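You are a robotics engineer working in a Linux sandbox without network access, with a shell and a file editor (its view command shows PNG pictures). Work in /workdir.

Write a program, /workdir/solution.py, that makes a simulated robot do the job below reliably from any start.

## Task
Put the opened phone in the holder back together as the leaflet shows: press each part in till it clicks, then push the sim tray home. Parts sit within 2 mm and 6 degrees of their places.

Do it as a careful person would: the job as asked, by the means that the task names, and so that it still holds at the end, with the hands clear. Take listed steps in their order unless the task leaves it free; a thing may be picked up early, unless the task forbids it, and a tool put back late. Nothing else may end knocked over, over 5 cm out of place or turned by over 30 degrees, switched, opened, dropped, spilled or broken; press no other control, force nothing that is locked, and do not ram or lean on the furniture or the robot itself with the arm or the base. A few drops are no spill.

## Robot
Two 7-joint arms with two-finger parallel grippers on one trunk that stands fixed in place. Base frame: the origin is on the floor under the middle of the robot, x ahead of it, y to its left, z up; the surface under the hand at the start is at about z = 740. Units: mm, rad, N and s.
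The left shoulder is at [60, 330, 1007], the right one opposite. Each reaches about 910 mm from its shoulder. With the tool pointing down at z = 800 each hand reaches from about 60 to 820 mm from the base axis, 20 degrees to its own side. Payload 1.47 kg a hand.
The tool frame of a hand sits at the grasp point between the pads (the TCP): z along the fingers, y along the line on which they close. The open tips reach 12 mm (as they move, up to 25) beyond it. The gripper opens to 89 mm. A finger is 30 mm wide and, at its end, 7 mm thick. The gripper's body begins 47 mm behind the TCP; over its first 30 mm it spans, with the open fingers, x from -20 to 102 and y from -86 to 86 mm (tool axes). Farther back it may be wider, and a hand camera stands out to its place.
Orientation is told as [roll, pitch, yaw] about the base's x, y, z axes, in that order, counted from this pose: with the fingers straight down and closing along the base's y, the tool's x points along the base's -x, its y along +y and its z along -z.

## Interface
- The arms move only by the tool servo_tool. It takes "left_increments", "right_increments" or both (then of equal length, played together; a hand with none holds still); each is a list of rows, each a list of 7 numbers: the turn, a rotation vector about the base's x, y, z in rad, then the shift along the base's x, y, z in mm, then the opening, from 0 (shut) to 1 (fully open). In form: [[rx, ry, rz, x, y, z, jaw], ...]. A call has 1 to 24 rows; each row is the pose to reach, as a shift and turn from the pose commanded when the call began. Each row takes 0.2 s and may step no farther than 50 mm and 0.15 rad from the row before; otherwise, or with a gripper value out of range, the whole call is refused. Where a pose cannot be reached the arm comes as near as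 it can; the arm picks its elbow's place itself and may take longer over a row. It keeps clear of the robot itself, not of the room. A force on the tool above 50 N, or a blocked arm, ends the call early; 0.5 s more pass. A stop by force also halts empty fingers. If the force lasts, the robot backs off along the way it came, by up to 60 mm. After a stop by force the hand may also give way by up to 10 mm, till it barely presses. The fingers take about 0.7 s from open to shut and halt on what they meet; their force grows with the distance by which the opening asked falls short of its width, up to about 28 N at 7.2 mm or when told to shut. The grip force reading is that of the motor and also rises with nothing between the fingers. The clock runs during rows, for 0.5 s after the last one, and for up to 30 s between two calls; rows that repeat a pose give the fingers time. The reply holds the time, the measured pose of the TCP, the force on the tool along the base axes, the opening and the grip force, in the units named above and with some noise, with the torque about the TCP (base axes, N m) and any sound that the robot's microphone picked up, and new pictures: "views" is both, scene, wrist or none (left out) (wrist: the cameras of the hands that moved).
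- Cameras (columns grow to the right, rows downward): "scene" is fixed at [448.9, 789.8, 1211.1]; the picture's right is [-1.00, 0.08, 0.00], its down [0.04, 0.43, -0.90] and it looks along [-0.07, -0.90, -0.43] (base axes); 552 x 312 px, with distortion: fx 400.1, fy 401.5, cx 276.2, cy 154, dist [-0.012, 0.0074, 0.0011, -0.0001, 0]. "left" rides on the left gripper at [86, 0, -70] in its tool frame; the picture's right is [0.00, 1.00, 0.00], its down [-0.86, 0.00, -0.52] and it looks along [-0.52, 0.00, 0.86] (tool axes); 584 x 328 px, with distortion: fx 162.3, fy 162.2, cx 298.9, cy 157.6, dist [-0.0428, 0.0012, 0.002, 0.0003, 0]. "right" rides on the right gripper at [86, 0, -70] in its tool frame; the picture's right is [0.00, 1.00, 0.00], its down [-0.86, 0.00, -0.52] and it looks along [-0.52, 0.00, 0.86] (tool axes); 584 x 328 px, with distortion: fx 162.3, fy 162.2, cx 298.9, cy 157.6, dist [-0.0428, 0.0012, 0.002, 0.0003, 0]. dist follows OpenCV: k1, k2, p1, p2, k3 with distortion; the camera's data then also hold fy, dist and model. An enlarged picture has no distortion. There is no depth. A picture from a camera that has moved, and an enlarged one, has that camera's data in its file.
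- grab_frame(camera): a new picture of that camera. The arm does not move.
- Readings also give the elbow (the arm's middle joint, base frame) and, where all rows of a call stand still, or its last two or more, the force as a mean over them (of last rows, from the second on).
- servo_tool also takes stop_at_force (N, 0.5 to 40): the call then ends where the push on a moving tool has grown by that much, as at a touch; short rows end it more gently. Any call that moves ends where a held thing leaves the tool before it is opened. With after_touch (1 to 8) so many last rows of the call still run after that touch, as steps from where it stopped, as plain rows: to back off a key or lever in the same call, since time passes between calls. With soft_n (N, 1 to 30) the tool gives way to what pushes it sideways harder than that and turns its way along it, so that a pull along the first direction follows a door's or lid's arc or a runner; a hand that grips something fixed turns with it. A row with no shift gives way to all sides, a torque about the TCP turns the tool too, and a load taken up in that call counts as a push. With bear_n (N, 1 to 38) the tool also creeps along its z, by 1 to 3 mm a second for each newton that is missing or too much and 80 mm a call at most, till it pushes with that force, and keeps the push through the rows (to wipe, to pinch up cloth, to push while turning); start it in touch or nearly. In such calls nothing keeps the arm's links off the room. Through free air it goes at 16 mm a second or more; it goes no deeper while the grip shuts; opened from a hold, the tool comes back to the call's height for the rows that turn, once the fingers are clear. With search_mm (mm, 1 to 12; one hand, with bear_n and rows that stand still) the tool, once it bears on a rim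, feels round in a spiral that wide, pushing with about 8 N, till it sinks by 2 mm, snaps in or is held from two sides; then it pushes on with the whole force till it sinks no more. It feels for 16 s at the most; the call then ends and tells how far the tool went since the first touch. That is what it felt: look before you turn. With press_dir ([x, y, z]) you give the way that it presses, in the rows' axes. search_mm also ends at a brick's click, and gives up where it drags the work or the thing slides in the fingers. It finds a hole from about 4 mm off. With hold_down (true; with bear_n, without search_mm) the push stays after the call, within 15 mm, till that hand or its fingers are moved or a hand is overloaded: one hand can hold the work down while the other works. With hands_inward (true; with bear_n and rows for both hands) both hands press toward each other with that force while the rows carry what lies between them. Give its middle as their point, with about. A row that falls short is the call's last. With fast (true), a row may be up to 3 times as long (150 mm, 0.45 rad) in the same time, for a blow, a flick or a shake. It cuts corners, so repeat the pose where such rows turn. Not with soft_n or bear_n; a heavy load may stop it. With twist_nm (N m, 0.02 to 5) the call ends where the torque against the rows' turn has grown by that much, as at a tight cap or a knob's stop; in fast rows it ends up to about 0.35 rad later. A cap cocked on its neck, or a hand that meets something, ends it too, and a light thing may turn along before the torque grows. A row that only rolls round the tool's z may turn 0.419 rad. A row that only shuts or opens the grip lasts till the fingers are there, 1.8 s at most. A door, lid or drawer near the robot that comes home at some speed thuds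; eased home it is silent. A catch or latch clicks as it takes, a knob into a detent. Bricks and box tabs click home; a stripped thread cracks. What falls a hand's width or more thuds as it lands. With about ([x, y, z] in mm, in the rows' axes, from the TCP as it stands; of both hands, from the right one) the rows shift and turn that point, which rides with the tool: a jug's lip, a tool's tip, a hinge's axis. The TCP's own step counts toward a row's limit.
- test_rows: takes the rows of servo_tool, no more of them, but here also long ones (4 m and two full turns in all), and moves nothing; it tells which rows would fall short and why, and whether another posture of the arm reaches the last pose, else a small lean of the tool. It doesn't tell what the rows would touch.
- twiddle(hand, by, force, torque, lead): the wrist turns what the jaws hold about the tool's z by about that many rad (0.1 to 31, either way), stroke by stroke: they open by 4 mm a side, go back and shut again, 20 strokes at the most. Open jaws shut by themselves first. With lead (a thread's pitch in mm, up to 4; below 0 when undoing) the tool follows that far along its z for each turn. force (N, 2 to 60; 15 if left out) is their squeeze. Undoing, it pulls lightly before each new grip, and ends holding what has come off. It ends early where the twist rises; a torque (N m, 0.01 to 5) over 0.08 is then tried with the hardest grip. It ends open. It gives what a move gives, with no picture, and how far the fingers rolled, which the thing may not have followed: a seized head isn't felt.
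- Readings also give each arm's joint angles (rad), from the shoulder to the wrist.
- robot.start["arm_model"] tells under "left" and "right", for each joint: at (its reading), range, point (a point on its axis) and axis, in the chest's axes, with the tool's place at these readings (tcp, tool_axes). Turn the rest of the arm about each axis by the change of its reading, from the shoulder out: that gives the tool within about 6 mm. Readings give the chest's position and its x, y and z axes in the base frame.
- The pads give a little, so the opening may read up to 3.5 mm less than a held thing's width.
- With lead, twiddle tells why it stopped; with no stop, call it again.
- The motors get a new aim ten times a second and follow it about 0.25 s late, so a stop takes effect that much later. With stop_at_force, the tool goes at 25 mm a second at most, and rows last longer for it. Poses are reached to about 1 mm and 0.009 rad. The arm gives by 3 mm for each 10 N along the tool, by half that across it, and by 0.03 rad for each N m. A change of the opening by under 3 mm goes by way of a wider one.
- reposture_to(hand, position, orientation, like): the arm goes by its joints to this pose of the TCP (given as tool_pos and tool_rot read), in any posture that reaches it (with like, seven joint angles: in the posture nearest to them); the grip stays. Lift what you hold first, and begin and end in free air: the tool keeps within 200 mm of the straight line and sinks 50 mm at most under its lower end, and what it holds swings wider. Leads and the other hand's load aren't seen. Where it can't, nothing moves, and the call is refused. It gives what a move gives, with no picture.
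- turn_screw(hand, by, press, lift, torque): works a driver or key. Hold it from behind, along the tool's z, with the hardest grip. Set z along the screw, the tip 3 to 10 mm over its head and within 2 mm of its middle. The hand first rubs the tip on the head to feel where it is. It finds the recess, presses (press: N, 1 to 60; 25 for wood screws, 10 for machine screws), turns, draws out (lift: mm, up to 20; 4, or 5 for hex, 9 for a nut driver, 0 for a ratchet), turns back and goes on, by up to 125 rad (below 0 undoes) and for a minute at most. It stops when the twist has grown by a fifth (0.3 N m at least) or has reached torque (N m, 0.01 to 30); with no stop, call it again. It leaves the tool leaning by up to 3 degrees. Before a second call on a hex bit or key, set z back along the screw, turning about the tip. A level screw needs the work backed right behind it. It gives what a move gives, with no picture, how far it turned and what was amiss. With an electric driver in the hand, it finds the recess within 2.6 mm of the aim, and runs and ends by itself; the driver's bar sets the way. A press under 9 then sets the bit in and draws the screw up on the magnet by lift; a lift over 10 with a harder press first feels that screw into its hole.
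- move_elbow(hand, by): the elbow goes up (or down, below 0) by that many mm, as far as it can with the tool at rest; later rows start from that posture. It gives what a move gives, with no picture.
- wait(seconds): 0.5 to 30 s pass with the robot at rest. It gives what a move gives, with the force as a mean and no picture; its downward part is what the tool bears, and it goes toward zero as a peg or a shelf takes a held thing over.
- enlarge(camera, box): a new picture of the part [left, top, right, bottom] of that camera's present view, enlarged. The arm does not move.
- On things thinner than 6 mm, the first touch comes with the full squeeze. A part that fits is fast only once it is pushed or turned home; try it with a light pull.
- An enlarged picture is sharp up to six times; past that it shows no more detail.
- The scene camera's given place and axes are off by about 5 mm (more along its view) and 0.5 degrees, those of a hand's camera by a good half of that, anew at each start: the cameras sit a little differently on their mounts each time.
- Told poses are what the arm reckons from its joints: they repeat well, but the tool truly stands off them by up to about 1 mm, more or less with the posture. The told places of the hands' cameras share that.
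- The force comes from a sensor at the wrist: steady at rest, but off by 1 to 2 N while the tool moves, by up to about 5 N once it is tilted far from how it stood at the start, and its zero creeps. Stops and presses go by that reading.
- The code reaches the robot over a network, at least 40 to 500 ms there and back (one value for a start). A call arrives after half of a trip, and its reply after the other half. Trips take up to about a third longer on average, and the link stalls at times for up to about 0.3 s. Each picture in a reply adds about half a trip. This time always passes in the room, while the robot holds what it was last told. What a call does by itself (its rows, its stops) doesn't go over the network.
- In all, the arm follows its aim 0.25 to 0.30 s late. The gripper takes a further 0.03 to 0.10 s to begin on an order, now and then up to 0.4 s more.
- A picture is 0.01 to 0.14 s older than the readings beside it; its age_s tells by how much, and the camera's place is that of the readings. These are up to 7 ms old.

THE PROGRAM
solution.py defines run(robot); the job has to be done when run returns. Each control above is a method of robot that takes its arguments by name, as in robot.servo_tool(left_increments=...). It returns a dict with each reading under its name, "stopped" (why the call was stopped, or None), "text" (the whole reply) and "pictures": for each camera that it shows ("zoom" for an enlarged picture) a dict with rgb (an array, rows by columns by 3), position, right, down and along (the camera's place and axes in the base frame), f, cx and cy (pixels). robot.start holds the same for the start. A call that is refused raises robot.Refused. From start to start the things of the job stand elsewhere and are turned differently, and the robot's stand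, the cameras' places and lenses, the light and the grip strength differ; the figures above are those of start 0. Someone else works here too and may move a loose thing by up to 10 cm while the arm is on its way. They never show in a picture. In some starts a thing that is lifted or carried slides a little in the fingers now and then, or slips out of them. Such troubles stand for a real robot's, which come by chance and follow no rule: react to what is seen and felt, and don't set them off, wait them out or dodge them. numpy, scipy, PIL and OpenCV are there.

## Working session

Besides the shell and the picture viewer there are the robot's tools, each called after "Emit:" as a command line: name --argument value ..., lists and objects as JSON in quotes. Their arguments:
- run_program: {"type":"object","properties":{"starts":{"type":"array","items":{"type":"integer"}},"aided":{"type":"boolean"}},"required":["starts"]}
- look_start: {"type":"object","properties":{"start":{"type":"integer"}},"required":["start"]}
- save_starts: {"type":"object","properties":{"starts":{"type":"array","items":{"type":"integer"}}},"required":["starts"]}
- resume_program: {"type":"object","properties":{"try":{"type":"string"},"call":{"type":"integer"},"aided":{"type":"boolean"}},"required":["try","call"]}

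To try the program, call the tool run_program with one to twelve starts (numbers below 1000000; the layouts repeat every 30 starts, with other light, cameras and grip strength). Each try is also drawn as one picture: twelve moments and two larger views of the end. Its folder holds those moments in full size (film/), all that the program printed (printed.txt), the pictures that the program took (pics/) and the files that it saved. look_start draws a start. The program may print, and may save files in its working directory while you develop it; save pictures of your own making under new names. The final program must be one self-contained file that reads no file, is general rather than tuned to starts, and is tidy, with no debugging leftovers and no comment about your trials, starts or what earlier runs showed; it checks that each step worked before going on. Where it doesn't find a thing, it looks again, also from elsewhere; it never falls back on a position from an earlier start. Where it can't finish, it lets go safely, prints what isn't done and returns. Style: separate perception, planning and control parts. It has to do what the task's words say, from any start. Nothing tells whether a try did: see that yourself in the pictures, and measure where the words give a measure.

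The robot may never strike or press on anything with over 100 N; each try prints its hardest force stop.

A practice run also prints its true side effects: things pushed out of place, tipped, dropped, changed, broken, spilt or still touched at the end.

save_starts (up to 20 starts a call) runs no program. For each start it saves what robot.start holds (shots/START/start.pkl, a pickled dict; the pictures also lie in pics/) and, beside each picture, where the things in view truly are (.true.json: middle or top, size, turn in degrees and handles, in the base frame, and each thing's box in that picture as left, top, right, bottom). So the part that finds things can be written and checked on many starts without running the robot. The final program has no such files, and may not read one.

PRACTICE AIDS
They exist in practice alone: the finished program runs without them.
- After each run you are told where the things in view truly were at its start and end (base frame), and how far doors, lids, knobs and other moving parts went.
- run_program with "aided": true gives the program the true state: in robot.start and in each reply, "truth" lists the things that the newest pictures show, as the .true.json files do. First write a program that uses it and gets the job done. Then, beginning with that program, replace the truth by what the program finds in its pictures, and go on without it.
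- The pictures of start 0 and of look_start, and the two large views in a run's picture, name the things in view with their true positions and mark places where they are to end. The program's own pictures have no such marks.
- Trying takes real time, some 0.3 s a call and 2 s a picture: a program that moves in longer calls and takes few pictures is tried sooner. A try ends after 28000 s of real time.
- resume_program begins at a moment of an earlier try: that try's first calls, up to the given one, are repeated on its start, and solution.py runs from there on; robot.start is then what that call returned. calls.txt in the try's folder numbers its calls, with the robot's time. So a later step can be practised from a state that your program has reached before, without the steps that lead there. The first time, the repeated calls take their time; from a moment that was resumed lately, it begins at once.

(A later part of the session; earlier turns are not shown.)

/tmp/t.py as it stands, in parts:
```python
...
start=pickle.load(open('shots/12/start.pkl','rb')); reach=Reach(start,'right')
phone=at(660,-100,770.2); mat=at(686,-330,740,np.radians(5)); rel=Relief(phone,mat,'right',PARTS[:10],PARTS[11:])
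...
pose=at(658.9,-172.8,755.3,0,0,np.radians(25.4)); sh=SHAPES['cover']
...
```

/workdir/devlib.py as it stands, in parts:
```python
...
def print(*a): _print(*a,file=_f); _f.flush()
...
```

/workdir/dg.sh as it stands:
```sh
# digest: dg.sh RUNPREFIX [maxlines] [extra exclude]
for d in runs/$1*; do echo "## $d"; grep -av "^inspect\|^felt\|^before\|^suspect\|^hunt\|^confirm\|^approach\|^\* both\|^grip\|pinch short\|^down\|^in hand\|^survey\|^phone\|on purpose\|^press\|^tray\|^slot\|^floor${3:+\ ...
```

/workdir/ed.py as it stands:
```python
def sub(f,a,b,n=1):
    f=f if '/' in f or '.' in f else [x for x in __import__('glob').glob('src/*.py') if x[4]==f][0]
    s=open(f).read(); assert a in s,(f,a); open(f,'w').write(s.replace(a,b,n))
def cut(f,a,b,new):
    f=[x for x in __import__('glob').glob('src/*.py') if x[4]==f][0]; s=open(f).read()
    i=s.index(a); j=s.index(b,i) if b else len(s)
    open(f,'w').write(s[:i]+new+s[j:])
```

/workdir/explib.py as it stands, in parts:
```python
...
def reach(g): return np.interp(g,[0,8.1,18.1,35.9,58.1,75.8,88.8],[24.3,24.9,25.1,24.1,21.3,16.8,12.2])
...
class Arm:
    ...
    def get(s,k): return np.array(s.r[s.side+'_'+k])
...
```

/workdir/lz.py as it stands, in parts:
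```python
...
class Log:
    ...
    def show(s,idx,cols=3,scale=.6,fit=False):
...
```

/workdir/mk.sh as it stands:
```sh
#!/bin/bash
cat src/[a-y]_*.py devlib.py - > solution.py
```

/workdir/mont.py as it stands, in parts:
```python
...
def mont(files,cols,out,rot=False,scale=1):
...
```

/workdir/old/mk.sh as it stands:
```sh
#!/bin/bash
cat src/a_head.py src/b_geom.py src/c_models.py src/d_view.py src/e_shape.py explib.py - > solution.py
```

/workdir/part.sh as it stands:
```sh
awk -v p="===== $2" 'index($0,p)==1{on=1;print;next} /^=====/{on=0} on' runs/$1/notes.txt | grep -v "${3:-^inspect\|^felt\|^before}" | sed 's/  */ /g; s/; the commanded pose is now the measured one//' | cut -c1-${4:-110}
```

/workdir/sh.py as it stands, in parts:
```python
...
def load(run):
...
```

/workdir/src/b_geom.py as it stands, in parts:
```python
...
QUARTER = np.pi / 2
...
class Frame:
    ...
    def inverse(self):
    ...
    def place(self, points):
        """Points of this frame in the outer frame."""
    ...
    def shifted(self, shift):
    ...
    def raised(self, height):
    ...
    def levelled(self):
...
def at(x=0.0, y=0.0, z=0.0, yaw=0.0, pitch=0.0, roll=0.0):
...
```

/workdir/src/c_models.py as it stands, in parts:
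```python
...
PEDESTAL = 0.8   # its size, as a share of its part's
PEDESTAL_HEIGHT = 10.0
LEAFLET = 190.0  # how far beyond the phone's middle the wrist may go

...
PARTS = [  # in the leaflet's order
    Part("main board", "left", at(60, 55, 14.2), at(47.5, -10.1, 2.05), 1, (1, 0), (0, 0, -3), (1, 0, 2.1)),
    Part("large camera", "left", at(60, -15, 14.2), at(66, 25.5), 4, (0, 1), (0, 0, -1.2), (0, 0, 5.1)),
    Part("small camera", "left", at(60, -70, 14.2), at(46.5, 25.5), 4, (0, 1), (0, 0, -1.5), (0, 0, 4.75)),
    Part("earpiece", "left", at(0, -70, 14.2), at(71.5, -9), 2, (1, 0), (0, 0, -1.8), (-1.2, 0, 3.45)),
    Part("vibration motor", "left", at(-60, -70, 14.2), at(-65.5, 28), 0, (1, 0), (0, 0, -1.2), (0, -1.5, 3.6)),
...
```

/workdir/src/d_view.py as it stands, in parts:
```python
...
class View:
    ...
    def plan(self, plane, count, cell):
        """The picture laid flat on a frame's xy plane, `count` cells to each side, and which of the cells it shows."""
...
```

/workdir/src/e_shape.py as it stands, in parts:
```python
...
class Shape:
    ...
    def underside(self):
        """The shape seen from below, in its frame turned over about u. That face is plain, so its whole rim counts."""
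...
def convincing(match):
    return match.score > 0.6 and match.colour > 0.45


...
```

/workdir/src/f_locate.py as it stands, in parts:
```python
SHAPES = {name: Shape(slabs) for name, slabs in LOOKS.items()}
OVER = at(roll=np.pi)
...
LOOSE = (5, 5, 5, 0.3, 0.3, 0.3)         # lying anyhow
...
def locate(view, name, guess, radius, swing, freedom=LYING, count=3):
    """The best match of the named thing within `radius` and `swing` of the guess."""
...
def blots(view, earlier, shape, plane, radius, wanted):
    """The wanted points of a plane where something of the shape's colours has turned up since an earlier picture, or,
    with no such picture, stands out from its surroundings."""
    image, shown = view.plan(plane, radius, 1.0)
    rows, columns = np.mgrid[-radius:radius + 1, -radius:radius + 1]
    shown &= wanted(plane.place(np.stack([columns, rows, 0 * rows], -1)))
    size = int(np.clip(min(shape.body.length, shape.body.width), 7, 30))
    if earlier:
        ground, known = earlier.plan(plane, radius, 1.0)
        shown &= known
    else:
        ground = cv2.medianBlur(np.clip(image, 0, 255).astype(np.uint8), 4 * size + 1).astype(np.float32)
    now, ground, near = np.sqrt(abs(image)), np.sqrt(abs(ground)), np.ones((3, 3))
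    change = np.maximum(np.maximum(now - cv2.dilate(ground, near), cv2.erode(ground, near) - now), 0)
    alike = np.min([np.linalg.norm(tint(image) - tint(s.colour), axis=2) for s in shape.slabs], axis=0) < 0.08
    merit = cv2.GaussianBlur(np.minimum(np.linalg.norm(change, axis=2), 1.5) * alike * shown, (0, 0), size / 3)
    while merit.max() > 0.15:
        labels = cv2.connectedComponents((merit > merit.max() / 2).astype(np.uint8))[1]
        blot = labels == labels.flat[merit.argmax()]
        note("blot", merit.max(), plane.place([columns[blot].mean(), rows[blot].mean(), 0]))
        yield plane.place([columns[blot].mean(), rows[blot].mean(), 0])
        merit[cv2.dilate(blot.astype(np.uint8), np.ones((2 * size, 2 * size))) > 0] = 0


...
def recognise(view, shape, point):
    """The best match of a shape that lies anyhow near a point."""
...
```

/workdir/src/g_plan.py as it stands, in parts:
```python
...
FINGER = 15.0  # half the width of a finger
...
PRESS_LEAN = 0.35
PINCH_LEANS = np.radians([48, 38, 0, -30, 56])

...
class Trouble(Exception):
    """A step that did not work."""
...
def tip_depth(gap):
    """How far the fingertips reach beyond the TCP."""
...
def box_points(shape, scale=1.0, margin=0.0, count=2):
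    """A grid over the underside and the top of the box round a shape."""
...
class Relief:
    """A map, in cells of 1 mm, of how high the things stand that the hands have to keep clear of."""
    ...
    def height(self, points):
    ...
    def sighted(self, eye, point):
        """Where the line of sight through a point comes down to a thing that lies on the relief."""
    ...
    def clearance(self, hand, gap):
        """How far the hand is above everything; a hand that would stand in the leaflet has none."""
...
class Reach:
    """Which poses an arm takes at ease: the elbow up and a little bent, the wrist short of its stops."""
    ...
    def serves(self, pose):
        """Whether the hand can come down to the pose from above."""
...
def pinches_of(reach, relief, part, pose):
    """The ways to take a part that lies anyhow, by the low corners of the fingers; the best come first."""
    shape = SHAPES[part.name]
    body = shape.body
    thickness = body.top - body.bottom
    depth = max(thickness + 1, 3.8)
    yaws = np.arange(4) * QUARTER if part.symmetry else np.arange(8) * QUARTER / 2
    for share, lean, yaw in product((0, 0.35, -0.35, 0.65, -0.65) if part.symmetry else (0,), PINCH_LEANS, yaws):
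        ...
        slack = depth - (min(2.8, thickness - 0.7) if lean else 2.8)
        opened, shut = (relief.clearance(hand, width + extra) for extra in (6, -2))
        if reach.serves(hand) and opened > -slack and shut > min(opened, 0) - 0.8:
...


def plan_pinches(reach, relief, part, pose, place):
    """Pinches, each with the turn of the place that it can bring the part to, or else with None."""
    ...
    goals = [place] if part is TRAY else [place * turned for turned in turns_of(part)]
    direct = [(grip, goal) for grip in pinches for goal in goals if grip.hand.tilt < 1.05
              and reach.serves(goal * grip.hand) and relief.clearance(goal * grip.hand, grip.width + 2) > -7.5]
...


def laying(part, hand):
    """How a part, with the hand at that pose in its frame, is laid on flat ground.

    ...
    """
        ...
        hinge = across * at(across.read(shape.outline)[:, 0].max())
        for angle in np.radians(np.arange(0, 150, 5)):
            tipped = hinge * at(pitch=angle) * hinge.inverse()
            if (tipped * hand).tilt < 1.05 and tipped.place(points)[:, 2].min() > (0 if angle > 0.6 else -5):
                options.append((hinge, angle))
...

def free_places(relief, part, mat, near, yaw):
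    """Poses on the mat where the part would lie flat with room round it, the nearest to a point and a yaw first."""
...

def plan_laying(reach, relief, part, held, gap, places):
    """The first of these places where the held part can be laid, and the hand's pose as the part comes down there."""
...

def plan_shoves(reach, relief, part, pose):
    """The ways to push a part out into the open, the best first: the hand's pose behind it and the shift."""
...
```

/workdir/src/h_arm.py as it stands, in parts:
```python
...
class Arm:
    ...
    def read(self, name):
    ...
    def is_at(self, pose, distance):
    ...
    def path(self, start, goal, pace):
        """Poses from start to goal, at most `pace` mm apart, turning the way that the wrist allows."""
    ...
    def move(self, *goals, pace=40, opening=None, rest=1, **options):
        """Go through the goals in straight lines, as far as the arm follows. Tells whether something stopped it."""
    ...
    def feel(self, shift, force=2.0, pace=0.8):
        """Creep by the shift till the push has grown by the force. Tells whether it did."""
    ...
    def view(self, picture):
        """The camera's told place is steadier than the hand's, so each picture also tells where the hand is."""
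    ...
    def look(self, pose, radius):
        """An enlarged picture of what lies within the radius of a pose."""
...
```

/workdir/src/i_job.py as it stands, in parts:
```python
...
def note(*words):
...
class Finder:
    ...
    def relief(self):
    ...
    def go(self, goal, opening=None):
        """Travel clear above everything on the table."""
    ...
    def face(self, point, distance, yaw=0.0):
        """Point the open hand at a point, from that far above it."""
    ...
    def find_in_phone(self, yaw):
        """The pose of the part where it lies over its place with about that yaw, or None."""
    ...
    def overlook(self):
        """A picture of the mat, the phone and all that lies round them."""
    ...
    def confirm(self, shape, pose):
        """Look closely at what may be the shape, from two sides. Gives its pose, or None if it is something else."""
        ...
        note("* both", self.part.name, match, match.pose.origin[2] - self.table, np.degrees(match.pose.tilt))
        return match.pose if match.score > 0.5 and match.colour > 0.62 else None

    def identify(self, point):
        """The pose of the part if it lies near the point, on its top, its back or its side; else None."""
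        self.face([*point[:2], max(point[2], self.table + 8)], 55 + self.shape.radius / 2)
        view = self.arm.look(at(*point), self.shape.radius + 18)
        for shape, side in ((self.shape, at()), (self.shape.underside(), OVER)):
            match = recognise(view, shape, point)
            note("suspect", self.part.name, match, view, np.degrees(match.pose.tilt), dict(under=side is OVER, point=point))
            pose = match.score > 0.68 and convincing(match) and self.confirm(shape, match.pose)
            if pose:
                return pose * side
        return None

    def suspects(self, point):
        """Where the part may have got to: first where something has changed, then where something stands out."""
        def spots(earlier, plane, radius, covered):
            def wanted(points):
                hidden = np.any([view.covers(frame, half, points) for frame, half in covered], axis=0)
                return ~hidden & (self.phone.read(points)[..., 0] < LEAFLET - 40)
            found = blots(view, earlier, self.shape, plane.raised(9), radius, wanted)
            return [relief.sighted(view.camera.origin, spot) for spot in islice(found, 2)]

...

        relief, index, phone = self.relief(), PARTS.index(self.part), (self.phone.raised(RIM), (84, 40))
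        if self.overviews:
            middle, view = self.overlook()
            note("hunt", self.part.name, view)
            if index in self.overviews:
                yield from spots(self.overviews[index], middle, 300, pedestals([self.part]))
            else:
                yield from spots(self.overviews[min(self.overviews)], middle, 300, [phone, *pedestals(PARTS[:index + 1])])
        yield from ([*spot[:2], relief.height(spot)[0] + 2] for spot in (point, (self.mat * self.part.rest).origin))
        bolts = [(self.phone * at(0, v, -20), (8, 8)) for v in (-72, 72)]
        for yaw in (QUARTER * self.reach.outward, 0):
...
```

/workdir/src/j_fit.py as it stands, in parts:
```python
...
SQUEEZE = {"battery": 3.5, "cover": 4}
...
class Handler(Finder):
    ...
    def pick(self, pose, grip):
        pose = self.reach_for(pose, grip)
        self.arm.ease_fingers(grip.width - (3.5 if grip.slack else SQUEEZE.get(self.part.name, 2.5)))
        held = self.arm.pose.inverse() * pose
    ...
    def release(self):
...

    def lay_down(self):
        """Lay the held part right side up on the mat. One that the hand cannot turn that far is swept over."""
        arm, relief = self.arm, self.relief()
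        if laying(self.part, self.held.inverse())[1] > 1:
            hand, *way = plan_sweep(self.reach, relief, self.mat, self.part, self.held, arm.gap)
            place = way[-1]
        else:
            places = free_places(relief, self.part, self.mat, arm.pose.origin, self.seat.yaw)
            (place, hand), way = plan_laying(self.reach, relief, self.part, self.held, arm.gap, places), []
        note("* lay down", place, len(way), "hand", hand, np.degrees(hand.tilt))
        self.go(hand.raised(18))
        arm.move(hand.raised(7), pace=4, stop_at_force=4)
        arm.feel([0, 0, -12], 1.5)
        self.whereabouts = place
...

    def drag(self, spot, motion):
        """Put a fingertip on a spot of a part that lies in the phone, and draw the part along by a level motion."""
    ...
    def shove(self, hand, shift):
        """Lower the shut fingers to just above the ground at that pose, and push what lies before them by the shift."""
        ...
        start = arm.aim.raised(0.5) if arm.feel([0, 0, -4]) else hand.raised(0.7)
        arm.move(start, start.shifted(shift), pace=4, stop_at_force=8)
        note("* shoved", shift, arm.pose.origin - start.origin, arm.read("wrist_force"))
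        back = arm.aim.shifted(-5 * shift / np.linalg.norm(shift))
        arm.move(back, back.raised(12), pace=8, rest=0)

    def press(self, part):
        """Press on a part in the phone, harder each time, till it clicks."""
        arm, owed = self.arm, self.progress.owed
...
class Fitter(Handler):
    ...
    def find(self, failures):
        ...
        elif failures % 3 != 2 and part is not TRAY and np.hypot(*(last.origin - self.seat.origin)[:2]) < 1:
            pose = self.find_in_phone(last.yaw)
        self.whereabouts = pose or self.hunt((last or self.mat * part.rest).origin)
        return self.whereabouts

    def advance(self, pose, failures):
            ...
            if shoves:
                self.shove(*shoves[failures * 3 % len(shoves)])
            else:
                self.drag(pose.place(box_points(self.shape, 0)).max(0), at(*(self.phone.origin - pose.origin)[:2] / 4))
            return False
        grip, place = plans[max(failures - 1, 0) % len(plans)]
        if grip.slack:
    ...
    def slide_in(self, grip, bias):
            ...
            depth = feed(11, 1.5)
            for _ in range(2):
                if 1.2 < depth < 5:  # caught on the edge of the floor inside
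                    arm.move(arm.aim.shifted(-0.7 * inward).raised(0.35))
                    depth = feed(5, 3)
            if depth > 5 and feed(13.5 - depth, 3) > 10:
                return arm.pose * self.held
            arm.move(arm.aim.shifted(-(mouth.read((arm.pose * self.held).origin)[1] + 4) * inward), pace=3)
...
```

```bash
cd /workdir; python - <<'E'
from ed import *
cut('g','def plan_shoves',None,'''def shoves_along(reach, relief, shape, pose, way):
    """The pushes along a level frame's x, ever longer, for which both the fingers and the part have room."""
    points, inner = way.read(pose.place(box_points(shape, count=15))), pose.place(box_points(shape, 1, -2, 15))
    x, _, z = points[abs(points[:, 1]) < 7].T
    step = 1.5 + max((relief.height(inner) - inner[:, 2]).max(), 0)
    for pitch in (-PRESS_LEAN, PRESS_LEAN, 0.6):
        corner = way * at(x.min() - 5, 0, z[x < x.min() + 2].max(), np.pi * (pitch < 0))
        hand, overlap = corner * at(pitch=pitch) * at(-np.sign(pitch) * FINGER, 0, tip_depth(0)), 6
        for run in range(0, 100, 5):
            shift, ahead = (run + 5) * way.axes[:, 0], inner + run * way.axes[:, 0]
            overlap = min(overlap, *(relief.clearance(end, 0) for end in (hand, hand.shifted(shift))))
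            blocked = np.any(relief.height(ahead) > ahead[:, 2] + step) or relief.phone.read(ahead)[:, 0].max() > LEAFLET - 50
            if blocked or overlap < 0.8 or not reach.serves(hand) or not reach.serves(hand.shifted(shift)):
                break
            if run % 15 == 10:
                yield hand.raised(-overlap), shift


def plan_shoves(reach, relief, part, pose):
    """The ways to push a part to where it can be pinched, or else toward the robot: the hand's pose and the shift."""
    def merit(shove):
        pinches = len(list(islice(pinches_of(reach, relief, part, pose.shifted(shove[1])), 6)))
        return 20 * pinches - np.linalg.norm(shove[1]) / 5 if pinches else -shove[1][0] / 20 - 5

    shape, level = SHAPES[part.name], pose.axes[:, np.argmin(abs(pose.axes[2, :2]))]
    yaws = np.arctan2(level[1], level[0]) + np.arange(0, 4, 1 if part.symmetry else 0.5) * QUARTER
    ways = [list(shoves_along(reach, relief, shape, pose, at(*pose.place(box_points(shape)).mean(0), yaw))) for yaw in yaws]
    return sorted((max(shoves, key=merit) for shoves in ways if shoves), key=merit, reverse=True)
''')
sub('j','shoves[failures * 3 % len(shoves)]','shoves[failures % len(shoves)]')
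sub('j','''        arm.move(start, start.shifted(shift), pace=4, stop_at_force=8)
''','''        stuck = arm.move(start, start.shifted(shift), pace=4, stop_at_force=8) and arm.is_at(start, 12)
''')
sub('j','''        arm.move(back, back.raised(12), pace=8, rest=0)
''','''        arm.move(back, back.raised(12), pace=8, rest=0)
        if stuck:
            raise Trouble("it is stuck")
''')
E
sed -i '/^pose=at(658.9/,$d' /tmp/t.py; python /tmp/t.py; (cat tail_t.py; echo "ONLY=['cover']; DROPS={'cover':[0.76,0.73,.83]}; LIMIT=500; ATTEMPTS=20") | ./mk.sh
```

```text
lean 0 2 2.2s
    [ 748.66 -173.83  783.9 ] yaw -0 tilt 20 [-90.   0.   0.] 0
    [ 569.14 -173.83  783.9 ] yaw 180 tilt 20 [15.  0.  0.] 0
base 0 2 1.5s
    [ 758.72 -184.47  774.13] yaw -178 tilt 20 [-74.97  -2.25   0.  ] 6
    [ 579.29 -189.86  774.13] yaw -178 tilt 20 [14.99  0.45  0.  ] 0
batt 33 2 0.4s
    [ 590.61 -172.19  787.23] yaw -174 tilt 20 [14.93  1.5   0.  ] 28
    [ 689.63 -162.26  787.23] yaw -174 tilt 20 [-14.93  -1.5    0.  ] 27
```

Emit:
run_program --starts '[42]' --aided true

```text
start 42: the program ran to its end; ended at 417 s after 203 calls; force stops 0; side effects: none; picture: runs/036_start42/film.png
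truly, at the start (base frame, mm): loaded sim tray middle [592.0, -266.0, 755.0], turned -85.0 degrees; green main board middle [762.0, 177.0, 755.0], turned -112.0 degrees; large silver camera middle [737.0, 112.0, 757.0], turned -112.0 degrees; small gold camera middle [716.0, 61.0, 756.0], turned -112.0 degrees; black earpiece middle [661.0, 83.0, 756.0], turned -112.0 degrees; round vibration motor middle [605.0, 105.0, 756.0], turned -112.0 degrees; blue charging board middle [651.0, 222.0, 756.0], turned -112.0 degrees; grey loudspeaker middle [625.0, 156.0, 756.0], turned -112.0 degrees; silver phone battery middle [738.0, -258.0, 756.0], turned -85.0 degrees; orange ribbon link middle [699.0, 181.0, 754.0], turned -22.0 degrees; black board shield middle [651.0, -265.0, 755.0], turned -85.0 degrees; teal back cover middle [690.0, -382.0, 759.0], turned -85.0 degrees; blue small parts mat middle [686.0, 148.0, 747.0], turned -112.0 degrees; opened teal phone middle [660.0, -100.0, 772.0], turned -90.0 degrees
truly, at the end (base frame, mm): loaded sim tray middle [592.0, -266.0, 755.0], turned -85.0 degrees; green main board middle [762.0, 177.0, 755.0], turned -112.0 degrees; large silver camera middle [737.0, 112.0, 757.0], turned -112.0 degrees; small gold camera middle [716.0, 61.0, 756.0], turned -112.0 degrees; black earpiece middle [661.0, 83.0, 756.0], turned -112.0 degrees; round vibration motor middle [605.0, 105.0, 756.0], turned -112.0 degrees; blue charging board middle [651.0, 222.0, 756.0], turned -112.0 degrees; grey loudspeaker middle [625.0, 156.0, 756.0], turned -112.0 degrees; silver phone battery middle [738.0, -258.0, 756.0], turned -85.0 degrees; orange ribbon link middle [699.0, 181.0, 754.0], turned -22.0 degrees; black board shield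 middle [651.0, -265.0, 755.0], turned -85.0 degrees; teal back cover middle [660.0, -100.0, 775.0], turned -90.0 degrees; blue large parts mat middle [686.0, -330.0, 750.0], turned -85.0 degrees; blue small parts mat middle [686.0, 148.0, 747.0], turned -112.0 degrees; opened teal phone middle [660.0, -100.0, 772.0], turned -90.0 degrees
FAILED []
real 218 s
```

```bash
cd /workdir; ./dg.sh 036 50
```

```text
## runs/036_start42
===== cover 43/21s
* DROP 0.7 0
blot 1.4 [674.7 -193.6 748.9]
blot 0.3 [626.1 -143.2 748.9]
* found [9.3 -87.0 9.2] tilt 4 err [1. -0. 0.] true tilt 4 52s
* shoved [14.9 0.6 0. ] [15.1 0.7 -0.0] [-0.2 0.8 0.4]
blot 1.4 [686.4 -195.1 748.9]
blot 0.3 [623.7 -144.4 748.9]
* found [22.0 -90.2 8.9] tilt 5 err [0. -1. -0.] true tilt 4 74s
* shoved [-89.9 -1.8 0. ] [-90.6 -1.5 -0.5] [0.3 -0.4 -0.7]
blot 1.4 [591.8 -208.2 748.9]
blot 0.2 [630.2 -484.4 748.9]
* found [-64.4 -104.4 8.6 ] tilt 4 err [1. -1. -0.] true tilt 3 100s
* pinch 3 48.1 [542.9 -214.3 767.3 -172.3] to [660.4 -100.1 773.2 0.0]
 ! stopped in row 7 (right hand): the held thing left the tool [18.0 -2.8 20.3 -0. -0. -0. ] 72.0 [0.1 0.4 0.1 2.5 0.0 -0.6 -
RETRY it left the fingers
blot 1.5 [589.7 -208.8 748.9]
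blot 0.6 [704.0 -39.6 748.9]
* found [-67.6 -105.9 8.4] tilt 3 err [1. -1. -1.] true tilt 3 125s
* pinch 3 48.0 [539.8 -216.5 767.0 -171.4] to [660.4 -100.1 773.2 0.0]
* DROP 0.8 0
blot 1.4 [668.4 -168.5 748.9]
blot 0.5 [661.6 -480.3 748.9]
* found [8.3 -69.3 19.9] tilt 28 err [1. -0. -0.] true tilt 28 155s
* shoved [-89.6 -8.0 0. ] [-13.4 -2.0 0.1] [2.1 -1.7 -1.1]
blot 1.4 [663.6 -128.7 748.9]
blot 0.8 [632.1 -431.6 748.9]
* found [2.0 -37.4 34.2] tilt 31 err [1. -1. 0.] true tilt 30 183s
* pinch 16 45.9 [659.8 -146.2 791.2 145.9] to [660.4 -100.1 773.2 0.0]
in phone cover [-0.6 -0.4 -0.7 -0.1 0.3 0. ] s0.9 c0.9 #31
 ! heard: snap
The phone is back together.
```

```bash
cd /workdir; python - <<'E'
from ed import *
sub('j','''grip.width - (3.5 if grip.slack else SQUEEZE.get(self.part.name, 2.5)))''','''grip.width - SQUEEZE.get(self.part.name, 2.5) * (1.4 if grip.slack else 1))''')
E
(cat tail_t.py; echo "FLIP=['small camera','vibration motor','loudspeaker']; ONLY=['main board']+FLIP; LIMIT=600; ATTEMPTS=6") | ./mk.sh
```

```text
(no output)
```

Emit:
run_program --starts '[0]' --aided true

```text
start 0: the program crashed; ended at 596 s after 258 calls; force stops 0; side effects: none; picture: runs/037_start0/film.png
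truly, at the start (base frame, mm): loaded sim tray middle [342.0, -291.0, 755.0], turned -69.0 degrees; green main board middle [481.0, 265.0, 755.0], turned -80.0 degrees; large silver camera middle [493.0, 196.0, 757.0], turned -80.0 degrees; small gold camera middle [503.0, 142.0, 756.0], turned -80.0 degrees; black earpiece middle [444.0, 131.0, 756.0], turned -80.0 degrees; blue charging board middle [363.0, 244.0, 756.0], turned -80.0 degrees; grey loudspeaker middle [375.0, 175.0, 756.0], turned -80.0 degrees; silver phone battery middle [480.0, -243.0, 756.0], turned -69.0 degrees; orange ribbon link middle [425.0, 235.0, 754.0], turned 10.0 degrees; black board shield middle [398.0, -274.0, 755.0], turned -69.0 degrees; teal back cover middle [468.0, -376.0, 759.0], turned -69.0 degrees; blue small parts mat middle [431.0, 200.0, 747.0], turned -80.0 degrees; opened teal phone middle [460.0, -50.0, 772.0], turned -90.0 degrees; blue large parts mat middle [450.0, -327.0, 750.0], turned -69.0 degrees; phone leaflet middle [788.0, 53.0, 873.0], turned -99.0 degrees
truly, at the end (base frame, mm): green main board middle [508.0, -60.0, 773.0], turned -90.0 degrees; large silver camera middle [482.0, 127.0, 757.0], turned -88.0 degrees; small gold camera middle [480.0, 221.0, 746.0], turned 179.0 degrees; black earpiece middle [424.0, 71.0, 756.0], turned -88.0 degrees; round vibration motor middle [363.0, 81.0, 746.0], turned 93.0 degrees; blue charging board middle [362.0, 189.0, 756.0], turned -92.0 degrees; grey loudspeaker middle [362.0, 126.0, 756.0], turned -90.0 degrees; silver phone battery middle [480.0, -243.0, 756.0], turned -69.0 degrees; orange ribbon link middle [421.0, 172.0, 754.0], turned 1.0 degrees; black board shield middle [398.0, -274.0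, 755.0], turned -69.0 degrees; teal back cover middle [468.0, -376.0, 759.0], turned -69.0 degrees; blue small parts mat middle [422.0, 139.0, 747.0], turned -89.0 degrees; blue large parts mat middle [450.0, -327.0, 750.0], turned -69.0 degrees; opened teal phone middle [460.0, -50.0, 772.0], turned -90.0 degrees; phone leaflet middle [788.0, 53.0, 873.0], turned -99.0 degrees
Traceback (most recent call last):
  File "solution.py", line 1756, in run
    try: _run(robot)
         ~~~~^^^^^^^
  File "solution.py", line 1667, in run
    assemble(hands)
    ~~~~~~~~^^^^^^^
  File "solution.py", line 1658, in assemble
    working.fit(part)
    ~~~~~~~~~~~^^^^^^
  File "solution.py", line 1718, in fit
    try: super().fit(part); RES.append(part.name+':True')
         ~~~~~~~~~~~^^^^^^
  File "solution.py", line 1456, in fit
    if self.advance(self.find(failures), failures):
       ~~~~~~~~~~~~^^^^^^^^^^^^^^^^^^^^^^^^^^^^^^^
  File "solution.py", line 1749, in advance
    grip,_=plan_pinches(s.reach,s.relief(),s.part,fake,s.seat)[0]
           ~~~~~~~~~~~~~~~~~~~~~~~~~~~~~~~~~~~~~~~~~~~~~~~~~~~^^^
IndexError: list index out of range
```

```bash
cd /workdir; ./dg.sh 037 70 '^blot'
```

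```text
## runs/037_start0
===== main board 40/20s
in phone main board [0.5 0. 0.1 0.1 -0.2 0.2] s0.8 c0.8 #4
 ! heard: snap
===== small camera 121/62s
* lay down [481.8 260.0 779.3 100.2] 2 hand [478.6 277.9 779.3 100.2] 0.0
* swept 0.3 [-0.2 0.9 0.8] 11.8
* FLIPPED
* found [16.3 329.1 6.6] tilt 0 err [0. 0. 1.] true tilt 0 170s
* dragged [-4.2 -82.2 0. ] [-1.2 3.8 3.9]
* TRUTH [{'centre': [480.0, 221.0, 746.0], 'yaw': 179.0, 'tilt': 0, 
RETRY it is nowhere to be seen
* TRUTH [{'centre': [480.0, 221.0, 746.0], 'yaw': 179.0, 'tilt': 0, 
RETRY it is nowhere to be seen
TROUBLE it is nowhere to be seen
* TRUTH [{'centre': [480.0, 221.0, 746.0], 'yaw': 179.0, 'tilt': 0, 
===== vibration motor 464/372s
* TRUTH [{'centre': [363.0, 81.0, 746.0], 'yaw': 93.0, 'tilt': 180, 
RETRY it is nowhere to be seen
* found [-102.2 246.4 15.8] tilt 180 err [-5. 116. 10.] true tilt 180 466s
```

```bash
cd /workdir
python - <<'E'
from ed import *
cut('g','def plan_laying','def shoves_along','''def ledges(mat, part):
    """Frames at the edges of the pedestals that are empty by that part's turn, with x pointing onto the pedestal."""
    for owner, quarter in product(PARTS[:PARTS.index(part) + 1], range(4)):
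        if owner.side == part.side:
            yield mat * owner.rest * at(yaw=quarter * QUARTER) * at(-PEDESTAL * SHAPES[owner.name].half[quarter % 2])


def plan_laying(reach, relief, mat, part, hand, held, gap):
    """Where to put the held part down: the hand's pose then, and the pose in which the part will come to rest.

    It is laid on the mat, right side up. Where the hand cannot turn it that far, it is stood on its edge, to be
    pinched anew; that takes a ledge, for the fingers to reach down beside.
    """
    def options():
        if angle > np.arctan2(2 * hinge.read([0, 0, 0])[0], -thickness) % np.pi - 0.05 and thickness > 2.5:
            for steep, ledge in product(QUARTER + np.array([0, 0.08, 0.16]), list(ledges(mat, part))):
                yield ledge * at(2.5), steep, QUARTER
        for place in free_places(relief, part, mat, hand.origin, relief.phone.yaw):
            yield place * hinge, angle, 0

    hinge, angle = laying(part, held.inverse())
    thickness = SHAPES[part.name].body.top - SHAPES[part.name].body.bottom
    for foot, steep, final in options():
        goal = foot * at(pitch=steep) * hinge.inverse() * held.inverse()
        if reach.serves(goal) and relief.clearance(goal, gap + 8) > (-0.5 if steep > 0.6 else -5):
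            return goal, foot * at(pitch=final) * hinge.inverse()
    raise Trouble("there is no room to lay it down")


''')
sub('g','''        if angle > np.arctan2(2 * hinge.read([0, 0, 0])[0], -thickness) % np.pi - 0.05 and thickness > 2.5:
''','''        if thickness > 2.5 and angle > np.arctan2(2 * np.linalg.norm(hinge.origin), thickness + 1) - 0.1:
''')
sub('g','np.radians([48, 38, 0, -30, 56])','np.radians([48, 38, 0, -30, 56, 63])')
sub('g','np.radians(np.arange(0, 150, 5))','np.radians(np.arange(0, 150, 3))')
sub('g','if (tipped * hand).tilt < 1.05 and','if (tipped * hand).tilt < 1.12 and')
sub('g','if grip.hand.tilt < 1.05','if grip.hand.tilt < 1')
sub('c','PEDESTAL_HEIGHT = 10.0\n','')
cut('j','    def lay_down','    def drag','''    def lay_down(self):
        """Put the held part down on the mat, as nearly right side up as the hand can turn it."""
        arm = self.arm
        hand, place = plan_laying(self.reach, self.relief(), self.mat, self.part, arm.pose, self.held, arm.gap)
        note("* lay down", place, np.degrees(place.tilt), np.degrees((hand * self.held).tilt), "hand", hand, np.degrees(hand.tilt))
        self.go(hand.raised(18))
        arm.move(hand.raised(7), pace=4, stop_at_force=4)
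        arm.feel([0, 0, -12], 1.5)
        note("* touched", arm.pose.origin - hand.origin, arm.gap)
        self.whereabouts = place
        self.release()

''')
sub('j','''            else:
                self.drag(pose.place(box_points(self.shape, 0)).max(0), at(*(self.phone.origin - pose.origin)[:2] / 4))
''','''            elif np.all(abs(self.phone.read(pose.origin)) < (80, 38, 14)):
                inward = (self.phone.origin - pose.origin)[:2]
                self.drag(pose.place(box_points(self.shape, 0)).max(0), at(*12 * inward / np.hypot(*inward)))
            else:
                raise Trouble("the fingers cannot get at it")
''')
sub('j','''            pose = self.find_in_phone(last.yaw)
''','''            pose = self.find_in_phone(last.yaw)
        elif not failures and abs(last.tilt - QUARTER) < 0.1:
            pose = self.confirm(self.shape, last)
''')
sub('i','''            note("hunt", self.part.name, view)
            if index''','''            note("hunt", self.part.name, view)
            seen = locate(view, f"{self.arm.side} mat", self.mat, 110, 0.6)
            note("mat", seen, self.mat)
            if convincing(seen) and np.hypot(*(seen.pose.origin - self.mat.origin)[:2]) > 4:
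                self.mat, relief = seen.pose, None
            relief = self.relief()
            if index''')
sub('i','''self.mat, relief = seen.pose, None
            relief = self.relief()
''','''self.mat = seen.pose
''')
sub('i','''            return [relief.sighted(view.camera.origin, spot) for spot in islice(found, 2)]''','''            return [self.relief().sighted(view.camera.origin, spot) for spot in islice(found, 2)]''')
sub('i','relief, index, phone = self.relief(), PARTS.index(self.part), (','index, phone = PARTS.index(self.part), (')
sub('i','''        yield from ([*spot[:2], relief.height(spot)[0] + 2] for spot in (point, (self.mat * self.part.rest).origin))''','''        for spot in (point, (self.mat * self.part.rest).origin):
            yield [*spot[:2], self.relief().height(spot)[0] + 2]''')
sub('f','while merit.max() > 0.15:','while merit.max() > 0.22:')
s=open('tail_t.py').read().replace("grip,_=plan_pinches(s.reach,s.relief(),s.part,fake,s.seat)[0]\n            s.pick(fake,grip); s.lay_down(); note('* FLIPPED'); return False",
"""for _ in range(2):
                grip,_=([(g,None) for g in sorted(pinches_of(s.reach,s.relief(),s.part,fake),key=lambda g:laying(s.part,g.hand)[1])]+[(0,0)])[0]
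                if not grip: raise TimeUp
                s.pick(fake,grip); s.lay_down(); fake=s.whereabouts
                if fake.tilt<1: break
            note('* FLIPPED'); s.whereabouts=fake.levelled(); return False""")
open('tail_t.py','w').write(s)
E
cat > /tmp/t.py <<'E'
import sys,time; sys.path.insert(0,'/workdir')
from core_dev import *
for n,phone,mat in ((0,at(460,-50,770.2),at(431,200,740,np.radians(10))),(12,at(660,-100,770.2),at(686,148,740,np.radians(-22)))):
  start=pickle.load(open(f'shots/{n}/start.pkl','rb')); reach=Reach(start,'left')
  for k in (0,1,2,3,4,5,6,8):
    part=PARTS[k]; sh=SHAPES[part.name]; rel=Relief(phone,mat,'left',PARTS[:k],PARTS[k+1:])
    pose=at(*(phone.origin[:2]+[-20,120]),740+sh.heights.max(),0.7)*OVER; t=time.time(); out=[]
    for step in range(3):
        pl=plan_pinches(reach,rel,part,pose,phone*part.seat)
        if not pl: out.append('NONE'); break
        g,place=pl[0]
        if place: out.append('direct(%d)'%len(pl)); break
        try: h,p=plan_laying(reach,rel,mat,part,pose*g.hand,g.hand.inverse(),g.width)
        except Trouble as e: out.append(str(e)); break
        out.append('lean %.0f -> hand %.0f steep %.0f final %.0f'%tuple(np.degrees([(pose*g.hand).tilt,h.tilt,(h*g.hand.inverse()).tilt,p.tilt]))); pose=p
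    print(n,part.name,out,'%.1fs'%(time.time()-t))
E
python /tmp/t.py
```

```text
0 main board ['lean 63 -> hand 39 steep 78 final 0', 'direct(34)'] 0.4s
0 large camera ['lean 63 -> hand 27 steep 90 final 90', 'lean 63 -> hand 15 steep 12 final 0', 'direct(173)'] 0.9s
0 small camera ['lean 63 -> hand 27 steep 90 final 90', 'lean 63 -> hand 15 steep 12 final 0', 'direct(189)'] 0.9s
0 earpiece ['lean 63 -> hand 27 steep 90 final 90', 'lean 63 -> hand 15 steep 12 final 0', 'direct(80)'] 0.8s
0 vibration motor ['lean 63 -> hand 27 steep 90 final 90', 'lean 63 -> hand 12 steep 15 final 0', 'direct(180)'] 0.4s
0 charging board ['lean 63 -> hand 42 steep 75 final 0', 'direct(35)'] 0.6s
0 loudspeaker ['lean 63 -> hand 27 steep 90 final 90', 'lean 63 -> hand 18 steep 9 final 0', 'direct(50)'] 0.8s
0 ribbon ['lean 56 -> hand 61 steep 63 final 0', 'direct(63)'] 0.3s
12 main board ['lean 63 -> hand 39 steep 78 final 0', 'direct(9)'] 0.4s
12 large camera ['lean 63 -> hand 27 steep 90 final 90', 'lean 38 -> hand 62 steep 66 final 0', 'direct(64)'] 0.6s
12 small camera ['lean 63 -> hand 27 steep 90 final 90', 'lean 38 -> hand 38 steep 90 final 90', 'lean 38 -> hand 38 steep 90 final 90'] 0.5s
12 earpiece ['lean 63 -> hand 27 steep 90 final 90', 'lean 38 -> hand 62 steep 66 final 0', 'direct(15)'] 0.6s
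12 vibration motor ['lean 63 -> hand 27 steep 90 final 90', 'lean 38 -> hand 38 steep 90 final 90', 'lean 38 -> hand 38 steep 90 final 90'] 0.2s
12 charging board ['lean 63 -> hand 42 steep 75 final 0', 'direct(7)'] 0.5s
12 loudspeaker ['lean 63 -> hand 27 steep 90 final 90', 'lean 38 -> hand 62 steep 66 final 0', 'direct(32)'] 0.6s
12 ribbon ['lean 56 -> hand 61 steep 63 final 0', 'direct(16)'] 0.2s
```

```bash
cd /workdir; python - <<'E'
from ed import *
sub('g','''        goal = foot * at(pitch=steep) * hinge.inverse() * held.inverse()
        if reach.serves(goal) and relief.clearance(goal, gap + 8) > (-0.5 if steep > 0.6 else -5):
            return goal, foot * at(pitch=final) * hinge.inverse()
''','''        goal, place = foot * at(pitch=steep) * hinge.inverse() * held.inverse(), foot * at(pitch=final) * hinge.inverse()
        if reach.serves(goal) and relief.clearance(goal, gap + 8) > (-0.5 if steep > 0.6 else -5):
            if not final or any(laying(part, grip.hand)[1] < 0.8 for grip in pinches_of(reach, relief, part, place)):
                return goal, place
''')
E
python /tmp/t.py | grep "^12"; (cat tail_t.py; echo "FLIP=['small camera','vibration motor','loudspeaker']; ONLY=['main board']+FLIP; LIMIT=600; ATTEMPTS=7") | ./mk.sh
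```

```text
12 main board ['lean 63 -> hand 39 steep 78 final 0', 'direct(9)'] 0.5s
12 large camera ['lean 63 -> hand 24 steep 93 final 0', 'direct(29)'] 1.0s
12 small camera ['lean 63 -> hand 18 steep 99 final 0', 'direct(78)'] 1.0s
12 earpiece ['lean 63 -> hand 27 steep 90 final 90', 'lean 63 -> hand 15 steep 12 final 0', 'direct(15)'] 0.9s
12 vibration motor ['lean 63 -> hand 27 steep 90 final 90', 'lean 63 -> hand 12 steep 15 final 0', 'direct(98)'] 0.3s
12 charging board ['lean 63 -> hand 42 steep 75 final 0', 'direct(7)'] 0.5s
12 loudspeaker ['lean 63 -> hand 27 steep 90 final 90', 'lean 63 -> hand 18 steep 9 final 0', 'direct(15)'] 0.9s
12 ribbon ['lean 56 -> hand 61 steep 63 final 0', 'direct(16)'] 0.2s
```

Emit:
run_program --starts '[0]' --aided true

```text
start 0: the program ran to its end; ended at 423 s after 189 calls; force stops 0; side effects: none; picture: runs/038_start0/film.png
truly, at the start (base frame, mm): loaded sim tray middle [342.0, -291.0, 755.0], turned -69.0 degrees; green main board middle [481.0, 265.0, 755.0], turned -80.0 degrees; large silver camera middle [493.0, 196.0, 757.0], turned -80.0 degrees; small gold camera middle [503.0, 142.0, 756.0], turned -80.0 degrees; black earpiece middle [444.0, 131.0, 756.0], turned -80.0 degrees; blue charging board middle [363.0, 244.0, 756.0], turned -80.0 degrees; grey loudspeaker middle [375.0, 175.0, 756.0], turned -80.0 degrees; silver phone battery middle [480.0, -243.0, 756.0], turned -69.0 degrees; orange ribbon link middle [425.0, 235.0, 754.0], turned 10.0 degrees; black board shield middle [398.0, -274.0, 755.0], turned -69.0 degrees; teal back cover middle [468.0, -376.0, 759.0], turned -69.0 degrees; blue small parts mat middle [431.0, 200.0, 747.0], turned -80.0 degrees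; opened teal phone middle [460.0, -50.0, 772.0], turned -90.0 degrees; blue large parts mat middle [450.0, -327.0, 750.0], turned -69.0 degrees; phone leaflet middle [788.0, 53.0, 873.0], turned -99.0 degrees
truly, at the end (base frame, mm): loaded sim tray middle [342.0, -291.0, 755.0], turned -69.0 degrees; green main board middle [508.0, -60.0, 773.0], turned -89.0 degrees; large silver camera middle [493.0, 196.0, 757.0], turned -80.0 degrees; small gold camera middle [473.0, 264.0, 760.0], turned -170.0 degrees; black earpiece middle [444.0, 131.0, 756.0], turned -80.0 degrees; round vibration motor middle [385.0, 120.0, 756.0], turned -80.0 degrees; blue charging board middle [362.0, 243.0, 756.0], turned -80.0 degrees; grey loudspeaker middle [375.0, 175.0, 756.0], turned -80.0 degrees; silver phone battery middle [480.0, -243.0, 756.0], turned -69.0 degrees; orange ribbon link middle [425.0, 235.0, 754.0], turned 10.0 degrees; black board shield middle [398.0, -274.0, 755.0], turned -69.0 degrees; teal back cover middle [468.0, -376.0, 759.0], turned -69.0 degrees; blue large parts mat middle [450.0, -327.0, 750.0], turned -69.0 degrees; opened teal phone middle [460.0, -50.0, 772.0], turned -90.0 degrees; blue small parts mat middle [431.0, 200.0, 747.0], turned -80.0 degrees; phone leaflet middle [788.0, 53.0, 873.0], turned -99.0 degrees
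FAILED ['small camera:False', 'TIME UP']
real 269 s
```

```bash
cd /workdir; ./dg.sh 038 70 '^blot\|^mat'
```

```text
## runs/038_start0
===== main board 43/21s
in phone main board [-0. 0. 0.3 0.1 -0.1 0.3] s0.8 c0.9 #4
 ! heard: snap
===== small camera 110/54s
* lay down [470.6 263.2 760.2 -79.9] 90.0 90.0 hand [451.4 259.8 775.4 9.9] 27.1
* touched [0.3 0.0 0.0] 11.8
* lay down [481.1 265.1 754.2 -0.0] 0.0 15.0 hand [481.2 248.3 777.7 89.6] 12.0
* touched [-0.1 -0.2 2.6] 11.8
* FLIPPED
* found [20.7 315.1 16.8] tilt 179 err [0. 0. 0.] true tilt 180 110s
* pinch 93 63.0 [482.2 246.0 778.8 -87.8] to None
* lay down [470.6 263.2 760.2 -79.6] 90.0 90.0 hand [451.2 259.8 779.8 10.1 ] 25.8
* touched [0.0 0.6 0.2] 11.8
* TRUTH [{'centre': [473.0, 264.0, 760.0], 'yaw': -170.0, 'tilt': 90, 
RETRY it is nowhere to be seen
* TRUTH [{'centre': [473.0, 264.0, 760.0], 'yaw': -170.0, 'tilt': 90, 
RETRY it is nowhere to be seen
TROUBLE it is nowhere to be seen
* TRUTH [{'centre': [473.0, 264.0, 760.0], 'yaw': -170.0, 'tilt': 90, 
===== vibration motor 403/260s
```

```bash
cd /workdir; ./part.sh 038_start0 "small camera" '^felt' 120 | grep -a -A12 "touched" | tail -13; python - <<'E'
from lz import *
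L=Log('038_start0'); print([(i,t) for i,(p,t,n) in enumerate(L.ix)][12:22])
ids=[i for i,(p,t,n) in enumerate(L.ix) if t in('confirm','suspect')][4:10]; L.show(ids,3,.6,True)
E
```

```text
* touched [0.01 0.6 0.22] 11.80
confirm small camera [-1.2 2.5 -1.1 1.8 0.7 -2.5] s0.86 c0.43 #14
hunt small camera #15
mat [-0.4 -0.8 -0. -0. 0. 0.1] s1.00 c0.86
blot 0.96 [478.87 69.2 748.44]
blot 0.83 [476.87 273.91 748.44]
suspect small camera [494.6 72.6 736.2 -59.8] s0.21 c0.58 35.79 #16
suspect small camera [ 488.6 81.2 747.4 -177.6] s0.20 c0.00 0.00 #17
suspect small camera [473.8 264. 758. 10.2] s0.45 c0.15 68.06 #18
suspect small camera [ 473.4 263.9 758.5 -171.4] s0.83 c0.34 3.72 #19
suspect small camera [ 469.6 263.4 760.7 -170.4] s0.44 c0.25 2.29 #20
suspect small camera [ 469.9 263.5 764. -170.8] s0.93 c0.35 1.78 #21
suspect small camera [499.8 140.5 752.8 -29.9] s0.34 c0.00 74.25 #22
[(12, 'confirm'), (13, 'before grip'), (14, 'confirm'), (15, 'hunt'), (16, 'suspect'), (17, 'suspect'), (18, 'suspect'), (19, 'suspect'), (20, 'suspect'), (21, 'suspect')]
```

View /workdir/pics/a.png

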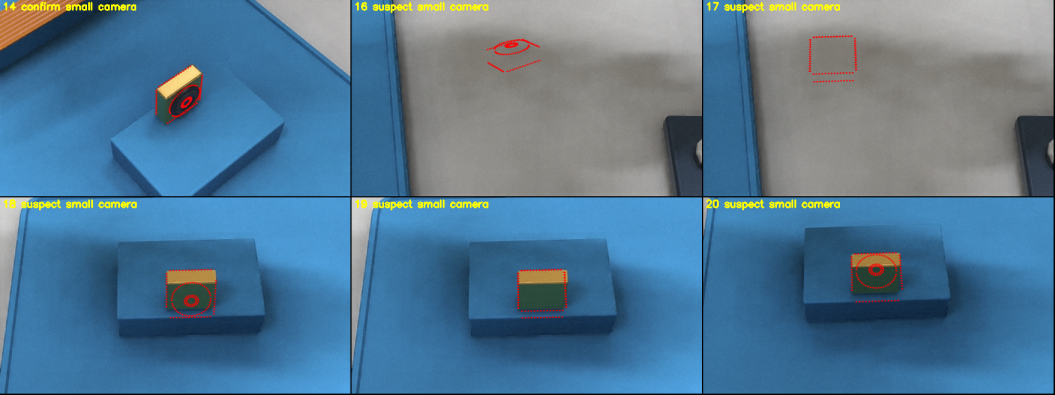

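```bash
cd /workdir; python - <<'E'
from ed import *
sub('g','for extra in (6, -2))','for extra in (6, 1))')
sub('e','''    return match.score > 0.6 and match.colour > 0.45
''','''    """Whether the edges and the colours agree; a steep face mirrors the ground, so its colours count for less."""
    return match.score > 0.6 and match.colour > (0.45 if abs(match.pose.axes[2, 2]) > 0.6 else 0.2)
''')
sub('f','''    merit = cv2.GaussianBlur(np.minimum(np.linalg.norm(change, axis=2), 1.5) * alike * shown, (0, 0), size / 3)
''','''    sharp, was_sharp = (np.linalg.norm(cv2.morphologyEx(plan, cv2.MORPH_GRADIENT, near), axis=2) for plan in (now, ground))
    outlined = cv2.dilate(sharp - cv2.dilate(was_sharp, near), np.ones((size, size))) > 1  # shadows have soft edges
    merit = cv2.GaussianBlur(np.minimum(np.linalg.norm(change, axis=2), 1.5) * alike * outlined * shown, (0, 0), size / 3)
''')
cut('i','    def identify','    def suspects','''    def identify(self, point):
        """The pose of the part if it lies near the point, on its top, its back or its side; else None."""
        for yaw in np.array([0, 2.1, 4.2]) * self.reach.outward:
            self.face([*point[:2], max(point[2], self.table + 8)], 55 + self.shape.radius / 2, yaw)
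            view, scores = self.arm.look(at(*point), self.shape.radius + 18), []
            for shape, side in ((self.shape, at()), (self.shape.underside(), OVER)):
                match = recognise(view, shape, point)
                note("suspect", self.part.name, match, view, np.degrees(match.pose.tilt), dict(under=side is OVER, point=point))
                pose = match.score > 0.68 and convincing(match) and self.confirm(shape, match.pose)
                if pose:
                    return pose * side
                scores.append(match.score * (match.colour > 0.1))
            if max(scores) < 0.5:
                break
        return None

''')
sub('i','return match.pose if match.score > 0.5 and match.colour > 0.62 else None','return match.pose if match.score > 0.5 and match.colour > (0.62 if match.pose.tilt < 0.9 else 0.2) else None')
sub('j','''            if pose:
                self.overviews[PARTS.index(part)] = self.overlook()[1]
''','''            if pose:
                self.overviews[PARTS.index(part)] = self.overlook()[1]
                note("overview", part.name, self.overviews[PARTS.index(part)])
''')
E
cat > /tmp/t.py <<'E'
import sys,time; sys.path.insert(0,'/workdir')
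from lz import *
L=Log('038_start0'); h=[i for i,(p,t,n) in enumerate(L.ix) if t=='hunt']; print(h)
a,b=L[h[0]]['view'],L[h[1]]['view']; pl=at(445,75,749)
note=print
for nm in ('small camera','vibration motor'): print(nm,[p for p in islice(blots(b,a,SHAPES[nm],pl,300,lambda p:p[...,0]>0),4)])
ims=[np.clip(v.plan(pl,220,1.)[0],0,255).astype(np.uint8)[...,::-1] for v in (a,b)]
now=np.sqrt(ims[1].astype(np.float32)); g=np.linalg.norm(cv2.morphologyEx(now,cv2.MORPH_GRADIENT,np.ones((3,3))),axis=2)
ims.append(cv2.cvtColor(np.clip(g*128,0,255).astype(np.uint8),cv2.COLOR_GRAY2BGR)); mont([i.copy() for i in ims],3,'pics/a.png',scale=.8)
E
python /tmp/t.py
```

```text
[8, 15, 24, 27, 28, 37, 42]
small camera [array([476.21, 273.77, 749.  ]), array([405.66, -56.54, 749.  ]), array([510.52, -60.5 , 749.  ]), array([507.48, -33.31, 749.  ])]
vibration motor [array([405.74, -56.55, 749.  ]), array([510.8 , -60.78, 749.  ]), array([507.6 , -33.29, 749.  ]), array([553.24, -68.14, 749.  ])]
```

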